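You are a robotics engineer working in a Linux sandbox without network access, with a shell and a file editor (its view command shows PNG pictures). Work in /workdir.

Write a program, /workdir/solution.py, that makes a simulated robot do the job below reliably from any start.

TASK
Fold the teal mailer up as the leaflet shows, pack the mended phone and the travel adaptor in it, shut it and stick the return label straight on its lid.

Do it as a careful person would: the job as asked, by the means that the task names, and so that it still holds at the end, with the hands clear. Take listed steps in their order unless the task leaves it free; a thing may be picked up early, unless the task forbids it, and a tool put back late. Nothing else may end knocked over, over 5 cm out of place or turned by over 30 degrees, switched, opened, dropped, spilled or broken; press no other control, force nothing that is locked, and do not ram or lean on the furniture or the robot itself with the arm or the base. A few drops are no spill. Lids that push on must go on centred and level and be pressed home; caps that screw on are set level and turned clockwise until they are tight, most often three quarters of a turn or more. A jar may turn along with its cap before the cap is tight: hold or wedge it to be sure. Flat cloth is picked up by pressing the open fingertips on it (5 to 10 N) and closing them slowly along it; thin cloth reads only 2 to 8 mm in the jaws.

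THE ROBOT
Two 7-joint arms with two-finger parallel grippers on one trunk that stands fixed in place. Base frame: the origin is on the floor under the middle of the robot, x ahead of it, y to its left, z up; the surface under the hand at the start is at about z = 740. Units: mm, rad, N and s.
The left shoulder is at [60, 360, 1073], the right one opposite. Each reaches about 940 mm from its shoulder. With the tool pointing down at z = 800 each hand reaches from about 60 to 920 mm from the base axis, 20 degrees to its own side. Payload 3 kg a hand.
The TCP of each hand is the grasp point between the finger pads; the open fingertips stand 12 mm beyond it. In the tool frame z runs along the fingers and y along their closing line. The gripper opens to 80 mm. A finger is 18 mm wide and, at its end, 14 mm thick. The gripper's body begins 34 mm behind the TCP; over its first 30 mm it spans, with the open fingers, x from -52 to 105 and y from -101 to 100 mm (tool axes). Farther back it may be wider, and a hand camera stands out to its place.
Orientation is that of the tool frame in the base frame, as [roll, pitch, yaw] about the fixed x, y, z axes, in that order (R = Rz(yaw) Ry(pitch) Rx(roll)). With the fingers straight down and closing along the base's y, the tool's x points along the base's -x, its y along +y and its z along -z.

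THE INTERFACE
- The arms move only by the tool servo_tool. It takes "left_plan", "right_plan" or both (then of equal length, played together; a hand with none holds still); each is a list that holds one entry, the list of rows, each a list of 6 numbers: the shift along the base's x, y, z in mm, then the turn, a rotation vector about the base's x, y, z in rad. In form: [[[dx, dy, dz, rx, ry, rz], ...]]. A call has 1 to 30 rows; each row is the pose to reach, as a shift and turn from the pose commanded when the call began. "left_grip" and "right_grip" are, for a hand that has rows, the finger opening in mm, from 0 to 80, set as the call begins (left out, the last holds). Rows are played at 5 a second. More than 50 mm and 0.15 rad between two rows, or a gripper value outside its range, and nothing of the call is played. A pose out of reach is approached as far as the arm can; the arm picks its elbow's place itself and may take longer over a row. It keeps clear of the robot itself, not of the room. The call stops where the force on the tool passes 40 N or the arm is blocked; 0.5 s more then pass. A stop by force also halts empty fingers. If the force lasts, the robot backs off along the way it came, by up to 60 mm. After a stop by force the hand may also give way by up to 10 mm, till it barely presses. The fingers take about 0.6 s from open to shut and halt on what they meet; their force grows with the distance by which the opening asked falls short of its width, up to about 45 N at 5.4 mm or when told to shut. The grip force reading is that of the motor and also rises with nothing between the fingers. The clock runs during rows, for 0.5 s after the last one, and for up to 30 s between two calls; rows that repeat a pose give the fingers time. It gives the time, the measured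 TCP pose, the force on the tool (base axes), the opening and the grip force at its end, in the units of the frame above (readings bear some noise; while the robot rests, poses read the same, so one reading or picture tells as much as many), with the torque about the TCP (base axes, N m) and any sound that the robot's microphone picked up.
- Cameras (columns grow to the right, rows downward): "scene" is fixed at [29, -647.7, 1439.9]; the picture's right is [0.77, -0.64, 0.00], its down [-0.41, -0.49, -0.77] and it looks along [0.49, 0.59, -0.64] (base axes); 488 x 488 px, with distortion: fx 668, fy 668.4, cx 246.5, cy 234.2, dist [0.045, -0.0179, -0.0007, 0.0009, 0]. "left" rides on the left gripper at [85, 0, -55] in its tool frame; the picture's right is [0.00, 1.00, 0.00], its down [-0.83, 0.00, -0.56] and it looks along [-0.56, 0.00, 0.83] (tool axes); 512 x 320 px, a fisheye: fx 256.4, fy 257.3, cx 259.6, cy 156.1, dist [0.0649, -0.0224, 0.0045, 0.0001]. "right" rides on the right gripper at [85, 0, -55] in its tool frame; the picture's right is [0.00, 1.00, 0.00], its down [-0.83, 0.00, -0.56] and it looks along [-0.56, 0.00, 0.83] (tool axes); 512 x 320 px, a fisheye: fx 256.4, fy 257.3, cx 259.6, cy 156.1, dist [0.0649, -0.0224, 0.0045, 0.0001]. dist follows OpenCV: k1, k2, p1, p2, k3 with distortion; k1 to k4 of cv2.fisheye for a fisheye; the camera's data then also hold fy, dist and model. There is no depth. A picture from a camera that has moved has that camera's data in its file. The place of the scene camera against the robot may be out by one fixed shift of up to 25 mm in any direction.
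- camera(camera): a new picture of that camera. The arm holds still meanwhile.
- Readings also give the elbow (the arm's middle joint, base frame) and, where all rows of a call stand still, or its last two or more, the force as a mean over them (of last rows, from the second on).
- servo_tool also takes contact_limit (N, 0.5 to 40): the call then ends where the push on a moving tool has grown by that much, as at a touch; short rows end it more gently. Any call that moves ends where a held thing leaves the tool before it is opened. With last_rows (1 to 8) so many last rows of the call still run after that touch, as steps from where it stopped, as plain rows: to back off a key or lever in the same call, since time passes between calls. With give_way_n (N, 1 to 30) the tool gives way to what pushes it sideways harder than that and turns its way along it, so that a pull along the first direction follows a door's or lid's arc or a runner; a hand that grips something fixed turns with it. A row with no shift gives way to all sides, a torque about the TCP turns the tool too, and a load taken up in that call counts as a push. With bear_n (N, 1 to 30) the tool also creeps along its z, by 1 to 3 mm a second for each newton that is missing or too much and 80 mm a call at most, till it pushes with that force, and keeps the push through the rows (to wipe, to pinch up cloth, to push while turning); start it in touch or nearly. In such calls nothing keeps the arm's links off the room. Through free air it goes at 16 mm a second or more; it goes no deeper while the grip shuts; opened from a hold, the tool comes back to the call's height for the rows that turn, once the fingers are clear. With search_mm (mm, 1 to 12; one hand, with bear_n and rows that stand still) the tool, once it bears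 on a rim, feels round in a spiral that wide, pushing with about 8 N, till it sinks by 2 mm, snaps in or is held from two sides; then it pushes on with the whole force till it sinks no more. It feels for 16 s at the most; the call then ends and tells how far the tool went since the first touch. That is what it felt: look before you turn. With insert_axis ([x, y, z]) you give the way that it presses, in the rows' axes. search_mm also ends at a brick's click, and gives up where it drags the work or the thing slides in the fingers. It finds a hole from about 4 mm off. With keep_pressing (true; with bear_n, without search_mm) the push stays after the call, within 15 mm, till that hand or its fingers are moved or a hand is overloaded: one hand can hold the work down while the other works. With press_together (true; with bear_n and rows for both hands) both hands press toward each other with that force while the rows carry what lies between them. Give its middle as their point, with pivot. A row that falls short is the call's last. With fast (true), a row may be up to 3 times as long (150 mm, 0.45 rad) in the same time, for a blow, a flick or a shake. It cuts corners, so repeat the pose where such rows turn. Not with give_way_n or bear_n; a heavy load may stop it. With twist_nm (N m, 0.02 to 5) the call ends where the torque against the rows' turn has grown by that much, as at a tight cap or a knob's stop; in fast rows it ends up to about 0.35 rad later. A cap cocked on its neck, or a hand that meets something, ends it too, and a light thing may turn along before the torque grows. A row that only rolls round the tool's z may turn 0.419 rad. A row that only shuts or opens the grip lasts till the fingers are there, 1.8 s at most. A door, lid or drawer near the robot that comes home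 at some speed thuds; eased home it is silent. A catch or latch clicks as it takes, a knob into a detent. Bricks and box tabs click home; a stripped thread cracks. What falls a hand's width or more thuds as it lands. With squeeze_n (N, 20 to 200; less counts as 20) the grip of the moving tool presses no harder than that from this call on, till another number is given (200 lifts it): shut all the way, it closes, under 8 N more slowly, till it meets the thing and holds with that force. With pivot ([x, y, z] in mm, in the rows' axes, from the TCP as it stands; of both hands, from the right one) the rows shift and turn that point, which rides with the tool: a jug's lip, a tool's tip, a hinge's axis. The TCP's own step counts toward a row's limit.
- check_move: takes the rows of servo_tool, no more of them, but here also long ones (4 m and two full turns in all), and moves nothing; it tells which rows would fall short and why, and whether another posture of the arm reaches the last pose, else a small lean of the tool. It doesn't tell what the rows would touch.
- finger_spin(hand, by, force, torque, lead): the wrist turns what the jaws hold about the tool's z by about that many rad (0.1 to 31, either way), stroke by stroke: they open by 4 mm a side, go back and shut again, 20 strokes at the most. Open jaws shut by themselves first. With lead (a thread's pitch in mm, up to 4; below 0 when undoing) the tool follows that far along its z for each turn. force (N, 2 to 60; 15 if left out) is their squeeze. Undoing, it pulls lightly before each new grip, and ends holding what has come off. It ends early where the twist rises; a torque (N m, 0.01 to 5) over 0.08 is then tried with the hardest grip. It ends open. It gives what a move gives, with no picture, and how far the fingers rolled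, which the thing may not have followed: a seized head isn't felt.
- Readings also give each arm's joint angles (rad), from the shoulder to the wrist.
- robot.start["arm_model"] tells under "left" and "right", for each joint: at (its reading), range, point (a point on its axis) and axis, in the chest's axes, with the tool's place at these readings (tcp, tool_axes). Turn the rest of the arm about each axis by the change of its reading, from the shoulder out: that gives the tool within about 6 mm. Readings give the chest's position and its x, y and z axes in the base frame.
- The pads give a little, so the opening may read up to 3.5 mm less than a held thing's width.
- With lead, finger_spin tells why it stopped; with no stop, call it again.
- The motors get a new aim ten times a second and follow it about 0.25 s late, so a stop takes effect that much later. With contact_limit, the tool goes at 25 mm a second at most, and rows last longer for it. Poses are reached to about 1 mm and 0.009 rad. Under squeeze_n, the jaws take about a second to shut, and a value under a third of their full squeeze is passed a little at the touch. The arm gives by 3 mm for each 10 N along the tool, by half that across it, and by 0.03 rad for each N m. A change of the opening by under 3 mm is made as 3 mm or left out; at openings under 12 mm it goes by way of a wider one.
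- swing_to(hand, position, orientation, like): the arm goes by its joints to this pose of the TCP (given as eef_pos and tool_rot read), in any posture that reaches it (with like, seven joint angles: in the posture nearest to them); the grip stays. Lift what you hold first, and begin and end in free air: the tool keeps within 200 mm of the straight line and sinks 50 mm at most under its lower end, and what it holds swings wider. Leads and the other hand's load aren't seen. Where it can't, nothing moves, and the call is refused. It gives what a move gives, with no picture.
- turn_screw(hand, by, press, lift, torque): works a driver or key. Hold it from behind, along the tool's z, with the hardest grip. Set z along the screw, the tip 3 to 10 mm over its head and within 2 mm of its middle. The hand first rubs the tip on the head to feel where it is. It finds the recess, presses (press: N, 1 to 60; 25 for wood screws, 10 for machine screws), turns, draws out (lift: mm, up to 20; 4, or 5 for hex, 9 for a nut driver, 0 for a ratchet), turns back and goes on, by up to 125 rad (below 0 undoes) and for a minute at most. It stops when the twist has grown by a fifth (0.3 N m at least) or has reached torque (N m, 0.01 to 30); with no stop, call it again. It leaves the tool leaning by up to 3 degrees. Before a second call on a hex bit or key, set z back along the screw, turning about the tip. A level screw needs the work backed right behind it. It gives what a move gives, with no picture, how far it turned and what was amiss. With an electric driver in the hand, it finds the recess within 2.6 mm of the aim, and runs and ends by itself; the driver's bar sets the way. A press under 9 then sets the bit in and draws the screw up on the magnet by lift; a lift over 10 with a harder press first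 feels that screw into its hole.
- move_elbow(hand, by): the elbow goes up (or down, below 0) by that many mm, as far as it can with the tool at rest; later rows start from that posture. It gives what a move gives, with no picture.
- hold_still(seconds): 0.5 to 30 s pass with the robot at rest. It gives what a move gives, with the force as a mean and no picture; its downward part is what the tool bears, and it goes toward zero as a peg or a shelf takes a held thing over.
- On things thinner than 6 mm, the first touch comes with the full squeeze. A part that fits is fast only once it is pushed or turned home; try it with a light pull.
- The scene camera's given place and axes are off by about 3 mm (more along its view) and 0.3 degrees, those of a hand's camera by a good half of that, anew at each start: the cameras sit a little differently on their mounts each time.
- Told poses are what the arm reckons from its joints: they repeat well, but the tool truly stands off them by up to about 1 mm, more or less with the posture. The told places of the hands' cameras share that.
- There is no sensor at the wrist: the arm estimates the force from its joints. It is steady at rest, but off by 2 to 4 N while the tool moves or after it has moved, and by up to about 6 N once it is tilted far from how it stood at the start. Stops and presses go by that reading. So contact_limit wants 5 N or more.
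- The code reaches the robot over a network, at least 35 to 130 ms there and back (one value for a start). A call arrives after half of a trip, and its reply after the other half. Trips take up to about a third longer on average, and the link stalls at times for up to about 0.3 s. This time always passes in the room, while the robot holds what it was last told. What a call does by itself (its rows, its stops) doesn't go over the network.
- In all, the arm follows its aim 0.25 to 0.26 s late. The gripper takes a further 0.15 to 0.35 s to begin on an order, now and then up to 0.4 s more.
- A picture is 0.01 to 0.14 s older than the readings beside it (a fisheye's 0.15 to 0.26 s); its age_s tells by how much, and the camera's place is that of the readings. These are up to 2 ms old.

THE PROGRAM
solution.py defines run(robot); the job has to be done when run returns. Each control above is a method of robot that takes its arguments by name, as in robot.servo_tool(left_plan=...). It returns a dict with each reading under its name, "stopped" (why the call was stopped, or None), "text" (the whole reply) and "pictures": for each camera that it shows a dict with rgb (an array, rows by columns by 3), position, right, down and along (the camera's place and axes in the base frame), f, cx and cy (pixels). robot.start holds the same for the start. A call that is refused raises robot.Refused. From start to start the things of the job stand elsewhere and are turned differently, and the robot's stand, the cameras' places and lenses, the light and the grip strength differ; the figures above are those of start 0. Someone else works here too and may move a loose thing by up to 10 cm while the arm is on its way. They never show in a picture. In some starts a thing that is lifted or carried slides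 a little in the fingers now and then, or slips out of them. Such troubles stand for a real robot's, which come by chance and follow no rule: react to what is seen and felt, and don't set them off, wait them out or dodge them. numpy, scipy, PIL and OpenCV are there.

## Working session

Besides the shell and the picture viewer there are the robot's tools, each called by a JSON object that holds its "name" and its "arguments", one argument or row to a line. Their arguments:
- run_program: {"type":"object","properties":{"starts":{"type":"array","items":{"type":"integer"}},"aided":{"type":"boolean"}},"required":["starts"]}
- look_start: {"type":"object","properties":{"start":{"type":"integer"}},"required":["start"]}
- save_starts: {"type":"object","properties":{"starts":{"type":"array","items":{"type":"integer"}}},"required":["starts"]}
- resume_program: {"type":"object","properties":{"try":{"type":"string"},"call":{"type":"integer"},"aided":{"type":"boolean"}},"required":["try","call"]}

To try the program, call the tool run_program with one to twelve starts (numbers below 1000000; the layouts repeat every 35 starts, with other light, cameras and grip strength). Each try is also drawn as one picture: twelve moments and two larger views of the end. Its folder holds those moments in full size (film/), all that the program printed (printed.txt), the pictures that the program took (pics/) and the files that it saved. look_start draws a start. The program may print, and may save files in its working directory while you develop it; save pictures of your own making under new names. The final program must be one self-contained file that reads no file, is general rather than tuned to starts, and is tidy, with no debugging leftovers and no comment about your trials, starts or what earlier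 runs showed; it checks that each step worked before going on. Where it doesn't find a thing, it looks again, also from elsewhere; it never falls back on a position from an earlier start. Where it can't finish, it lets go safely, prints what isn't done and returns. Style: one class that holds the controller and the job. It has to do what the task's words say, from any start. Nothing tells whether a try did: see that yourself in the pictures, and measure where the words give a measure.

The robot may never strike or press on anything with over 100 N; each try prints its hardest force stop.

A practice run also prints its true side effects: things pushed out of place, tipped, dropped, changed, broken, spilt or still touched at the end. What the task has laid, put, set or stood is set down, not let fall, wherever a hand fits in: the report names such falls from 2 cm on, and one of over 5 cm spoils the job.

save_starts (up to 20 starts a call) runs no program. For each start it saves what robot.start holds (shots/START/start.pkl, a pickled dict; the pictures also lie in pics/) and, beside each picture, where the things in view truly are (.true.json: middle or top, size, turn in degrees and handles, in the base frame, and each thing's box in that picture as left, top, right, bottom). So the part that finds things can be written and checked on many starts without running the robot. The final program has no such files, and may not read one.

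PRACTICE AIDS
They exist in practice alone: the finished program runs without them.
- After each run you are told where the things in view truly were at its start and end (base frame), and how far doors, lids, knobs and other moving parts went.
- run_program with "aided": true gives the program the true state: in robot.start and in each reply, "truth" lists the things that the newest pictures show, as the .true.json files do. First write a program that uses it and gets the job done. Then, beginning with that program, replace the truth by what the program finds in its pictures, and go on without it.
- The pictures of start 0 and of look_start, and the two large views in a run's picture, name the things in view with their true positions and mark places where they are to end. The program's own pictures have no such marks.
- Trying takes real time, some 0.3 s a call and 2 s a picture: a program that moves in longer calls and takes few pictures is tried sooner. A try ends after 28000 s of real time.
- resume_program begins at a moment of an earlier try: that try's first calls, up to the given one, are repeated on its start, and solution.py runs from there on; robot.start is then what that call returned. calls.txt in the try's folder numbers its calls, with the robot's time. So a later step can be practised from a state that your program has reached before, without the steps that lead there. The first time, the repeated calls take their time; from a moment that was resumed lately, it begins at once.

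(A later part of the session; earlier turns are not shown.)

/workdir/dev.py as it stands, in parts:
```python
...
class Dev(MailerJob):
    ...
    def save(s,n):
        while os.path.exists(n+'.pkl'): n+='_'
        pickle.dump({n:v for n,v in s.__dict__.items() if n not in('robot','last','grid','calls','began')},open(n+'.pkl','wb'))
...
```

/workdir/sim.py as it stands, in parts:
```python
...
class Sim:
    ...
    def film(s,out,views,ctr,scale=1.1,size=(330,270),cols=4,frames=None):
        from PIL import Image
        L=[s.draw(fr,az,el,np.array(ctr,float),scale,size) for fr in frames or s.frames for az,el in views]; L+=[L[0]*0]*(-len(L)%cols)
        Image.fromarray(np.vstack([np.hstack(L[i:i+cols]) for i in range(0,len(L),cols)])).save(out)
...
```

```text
truly, parts that move: teal mailer left lid wing turns from 90 (shut) to 0 (open) degrees: 0 at the start, -14.4 to 172 on the way, 90 at the end; teal mailer left front ear turns from 90 (shut) to 0 (open) degrees: -0 at the start, -0.3 to 150.2 on the way, 89.4 at the end; teal mailer front wall turns from 90 (shut) to 0 (open) degrees: 0 at the start, -0.5 to 123.9 on the way, 89.2 at the end; teal mailer tuck flap turns from 90 (shut) to 0 (open) degrees: -0 at the start, -0 to 123 on the way, 88.1 at the end; teal mailer left back ear turns from 90 (shut) to 0 (open) degrees: 0 at the start, 0 to 143.1 on the way, 89.5 at the end; teal mailer lid turns from 90 (shut) to 0 (open) degrees: -0 at the start, -65.9 to 91.5 on the way, 91.5 at the end; teal mailer left outer wall turns from 90 (shut) to 0 (open) degrees: -0 at the start, -0 to 90.4 on the way, 89.6 at the end; teal mailer left wall top turns from 90 (shut) to 0 (open) degrees: -0 at the start, -0 to 99.4 on the way, 89.8 at the end
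Trouble while trying to lock the left wall: stopped in row 4 (right hand): the force on the tool passed its limit at 59 N (the readings are from after the stop); the commanded pose is now the measured one
The mailer is folded, packed, shut and labelled.

start 1052: the program ran to its end; ended at 1181 s after 715 calls; force stops 1, the hardest at 51 N; side effects: none; picture: runs/143_start1052/film.png
truly, at the start (base frame, mm): teal mailer middle [641.0, 75.0, 741.0], turned 173.0 degrees; mended phone middle [602.0, 456.0, 748.0], turned 102.0 degrees; teal mailer inside top [641.0, 71.0, 743.0], turned 173.0 degrees; travel adaptor middle [751.0, 308.0, 751.0], turned -15.0 degrees; return label middle [608.0, -263.0, 815.0], turned -122.0 degrees; teal mailer tuck flap middle [612.0, -166.0, 741.0], turned to -0.0 degrees (shut 90.0, open 0.0); teal mailer right lid wing middle [522.0, -76.0, 741.0], turned to 0.0 degrees (shut 90.0, open 0.0); label feeder middle [651.0, -290.0, 777.0], turned -122.0 degrees; teal mailer lid middle [622.0, -89.0, 741.0], turned to -0.0 degrees (shut 90.0, open 0.0); teal mailer right front ear middle [544.0, 169.0, 741.0], turned to -0.0 degrees (shut 90.0, open 0.0); teal mailer right back ear middle [525.0, 7.0, 741.0], turned to 0.0 degrees (shut 90.0, open 0.0); teal mailer back wall middle [631.0, -8.0, 741.0], turned to -0.0 degrees (shut 90.0, open 0.0); teal mailer left lid wing middle [721.0, -100.0, 741.0], turned to 0.0 degrees (shut 90.0, open 0.0); teal mailer right inner wall middle [454.0, 97.0, 741.0], turned to -0.0 degrees (shut 90.0, open 0.0); teal mailer right wall top middle [487.0, 93.0, 741.0], turned to -0.0 degrees (shut 90.0, open 0.0); teal mailer left back ear middle [738.0, -19.0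, 741.0], turned to 0.0 degrees (shut 90.0, open 0.0)
truly, at the end (base frame, mm): teal mailer middle [526.0, 77.0, 741.0], turned -92.0 degrees; return label middle [525.0, 59.0, 804.0], turned -92.0 degrees; label feeder middle [651.0, -290.0, 777.0], turned -122.0 degrees; teal mailer left wall top middle [530.0, 162.0, 804.0], turned to 90.5 degrees (shut 90.0, open 0.0); teal mailer left outer wall middle [530.0, 165.0, 773.0], turned to 89.6 degrees (shut 90.0, open 0.0); teal mailer left lid wing middle [531.0, 154.0, 779.0], turned to 89.8 degrees (shut 90.0, open 0.0); teal mailer left inner wall middle [530.0, 158.0, 774.0], turned to 88.8 degrees (shut 90.0, open 0.0); teal mailer left front ear middle [501.0, 163.0, 772.0], turned to 89.4 degrees (shut 90.0, open 0.0); teal mailer right wall top middle [523.0, -8.0, 805.0], turned to 90.1 degrees (shut 90.0, open 0.0); teal mailer lid middle [527.0, 77.0, 802.0], turned to 91.5 degrees (shut 90.0, open 0.0); laptop disk middle [568.0, -525.0, 797.0], turned 0.0 degrees; teal mailer right outer wall middle [523.0, -12.0, 773.0], turned to 89.6 degrees (shut 90.0, open 0.0); teal mailer right inner wall middle [523.0, -4.0, 774.0], turned to 89.3 degrees (shut 90.0, open 0.0); teal mailer right lid wing middle [525.0, 0.0, 779.0], turned to 90.2 degrees (shut 90.0, open 0.0); teal mailer back wall middle [577.0, 75.0, 773.0], turned to 91.2 degrees (shut 90.0, open 0.0); teal mailer front wall middle [475.0, 79.0, 773.0], turned to 89.2 degrees (shut 90.0, open 0.0)
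truly, parts that move: teal mailer tuck flap turns from 90 (shut) to 0 (open) degrees: -0 at the start, -0.1 to 121.8 on the way, 88.1 at the end; teal mailer right lid wing turns from 90 (shut) to 0 (open) degrees: 0 at the start, -14.1 to 172 on the way, 90.2 at the end; teal mailer lid turns from 90 (shut) to 0 (open) degrees: -0 at the start, -65.9 to 91.5 on the way, 91.5 at the end; teal mailer right front ear turns from 90 (shut) to 0 (open) degrees: -0 at the start, -0.1 to 138.5 on the way, 89.4 at the end; teal mailer right back ear turns from 90 (shut) to 0 (open) degrees: 0 at the start, -1.3 to 142 on the way, 89.5 at the end; teal mailer back wall turns from 90 (shut) to 0 (open) degrees: -0 at the start, -0.2 to 137.9 on the way, 91.2 at the end; teal mailer left lid wing turns from 90 (shut) to 0 (open) degrees: 0 at the start, -13.9 to 172 on the way, 89.8 at the end; teal mailer right inner wall turns from 90 (shut) to 0 (open) degrees: -0 at the start, -0 to 110.9 on the way, 89.3 at the end
The mailer is folded, packed, shut and labelled.
```

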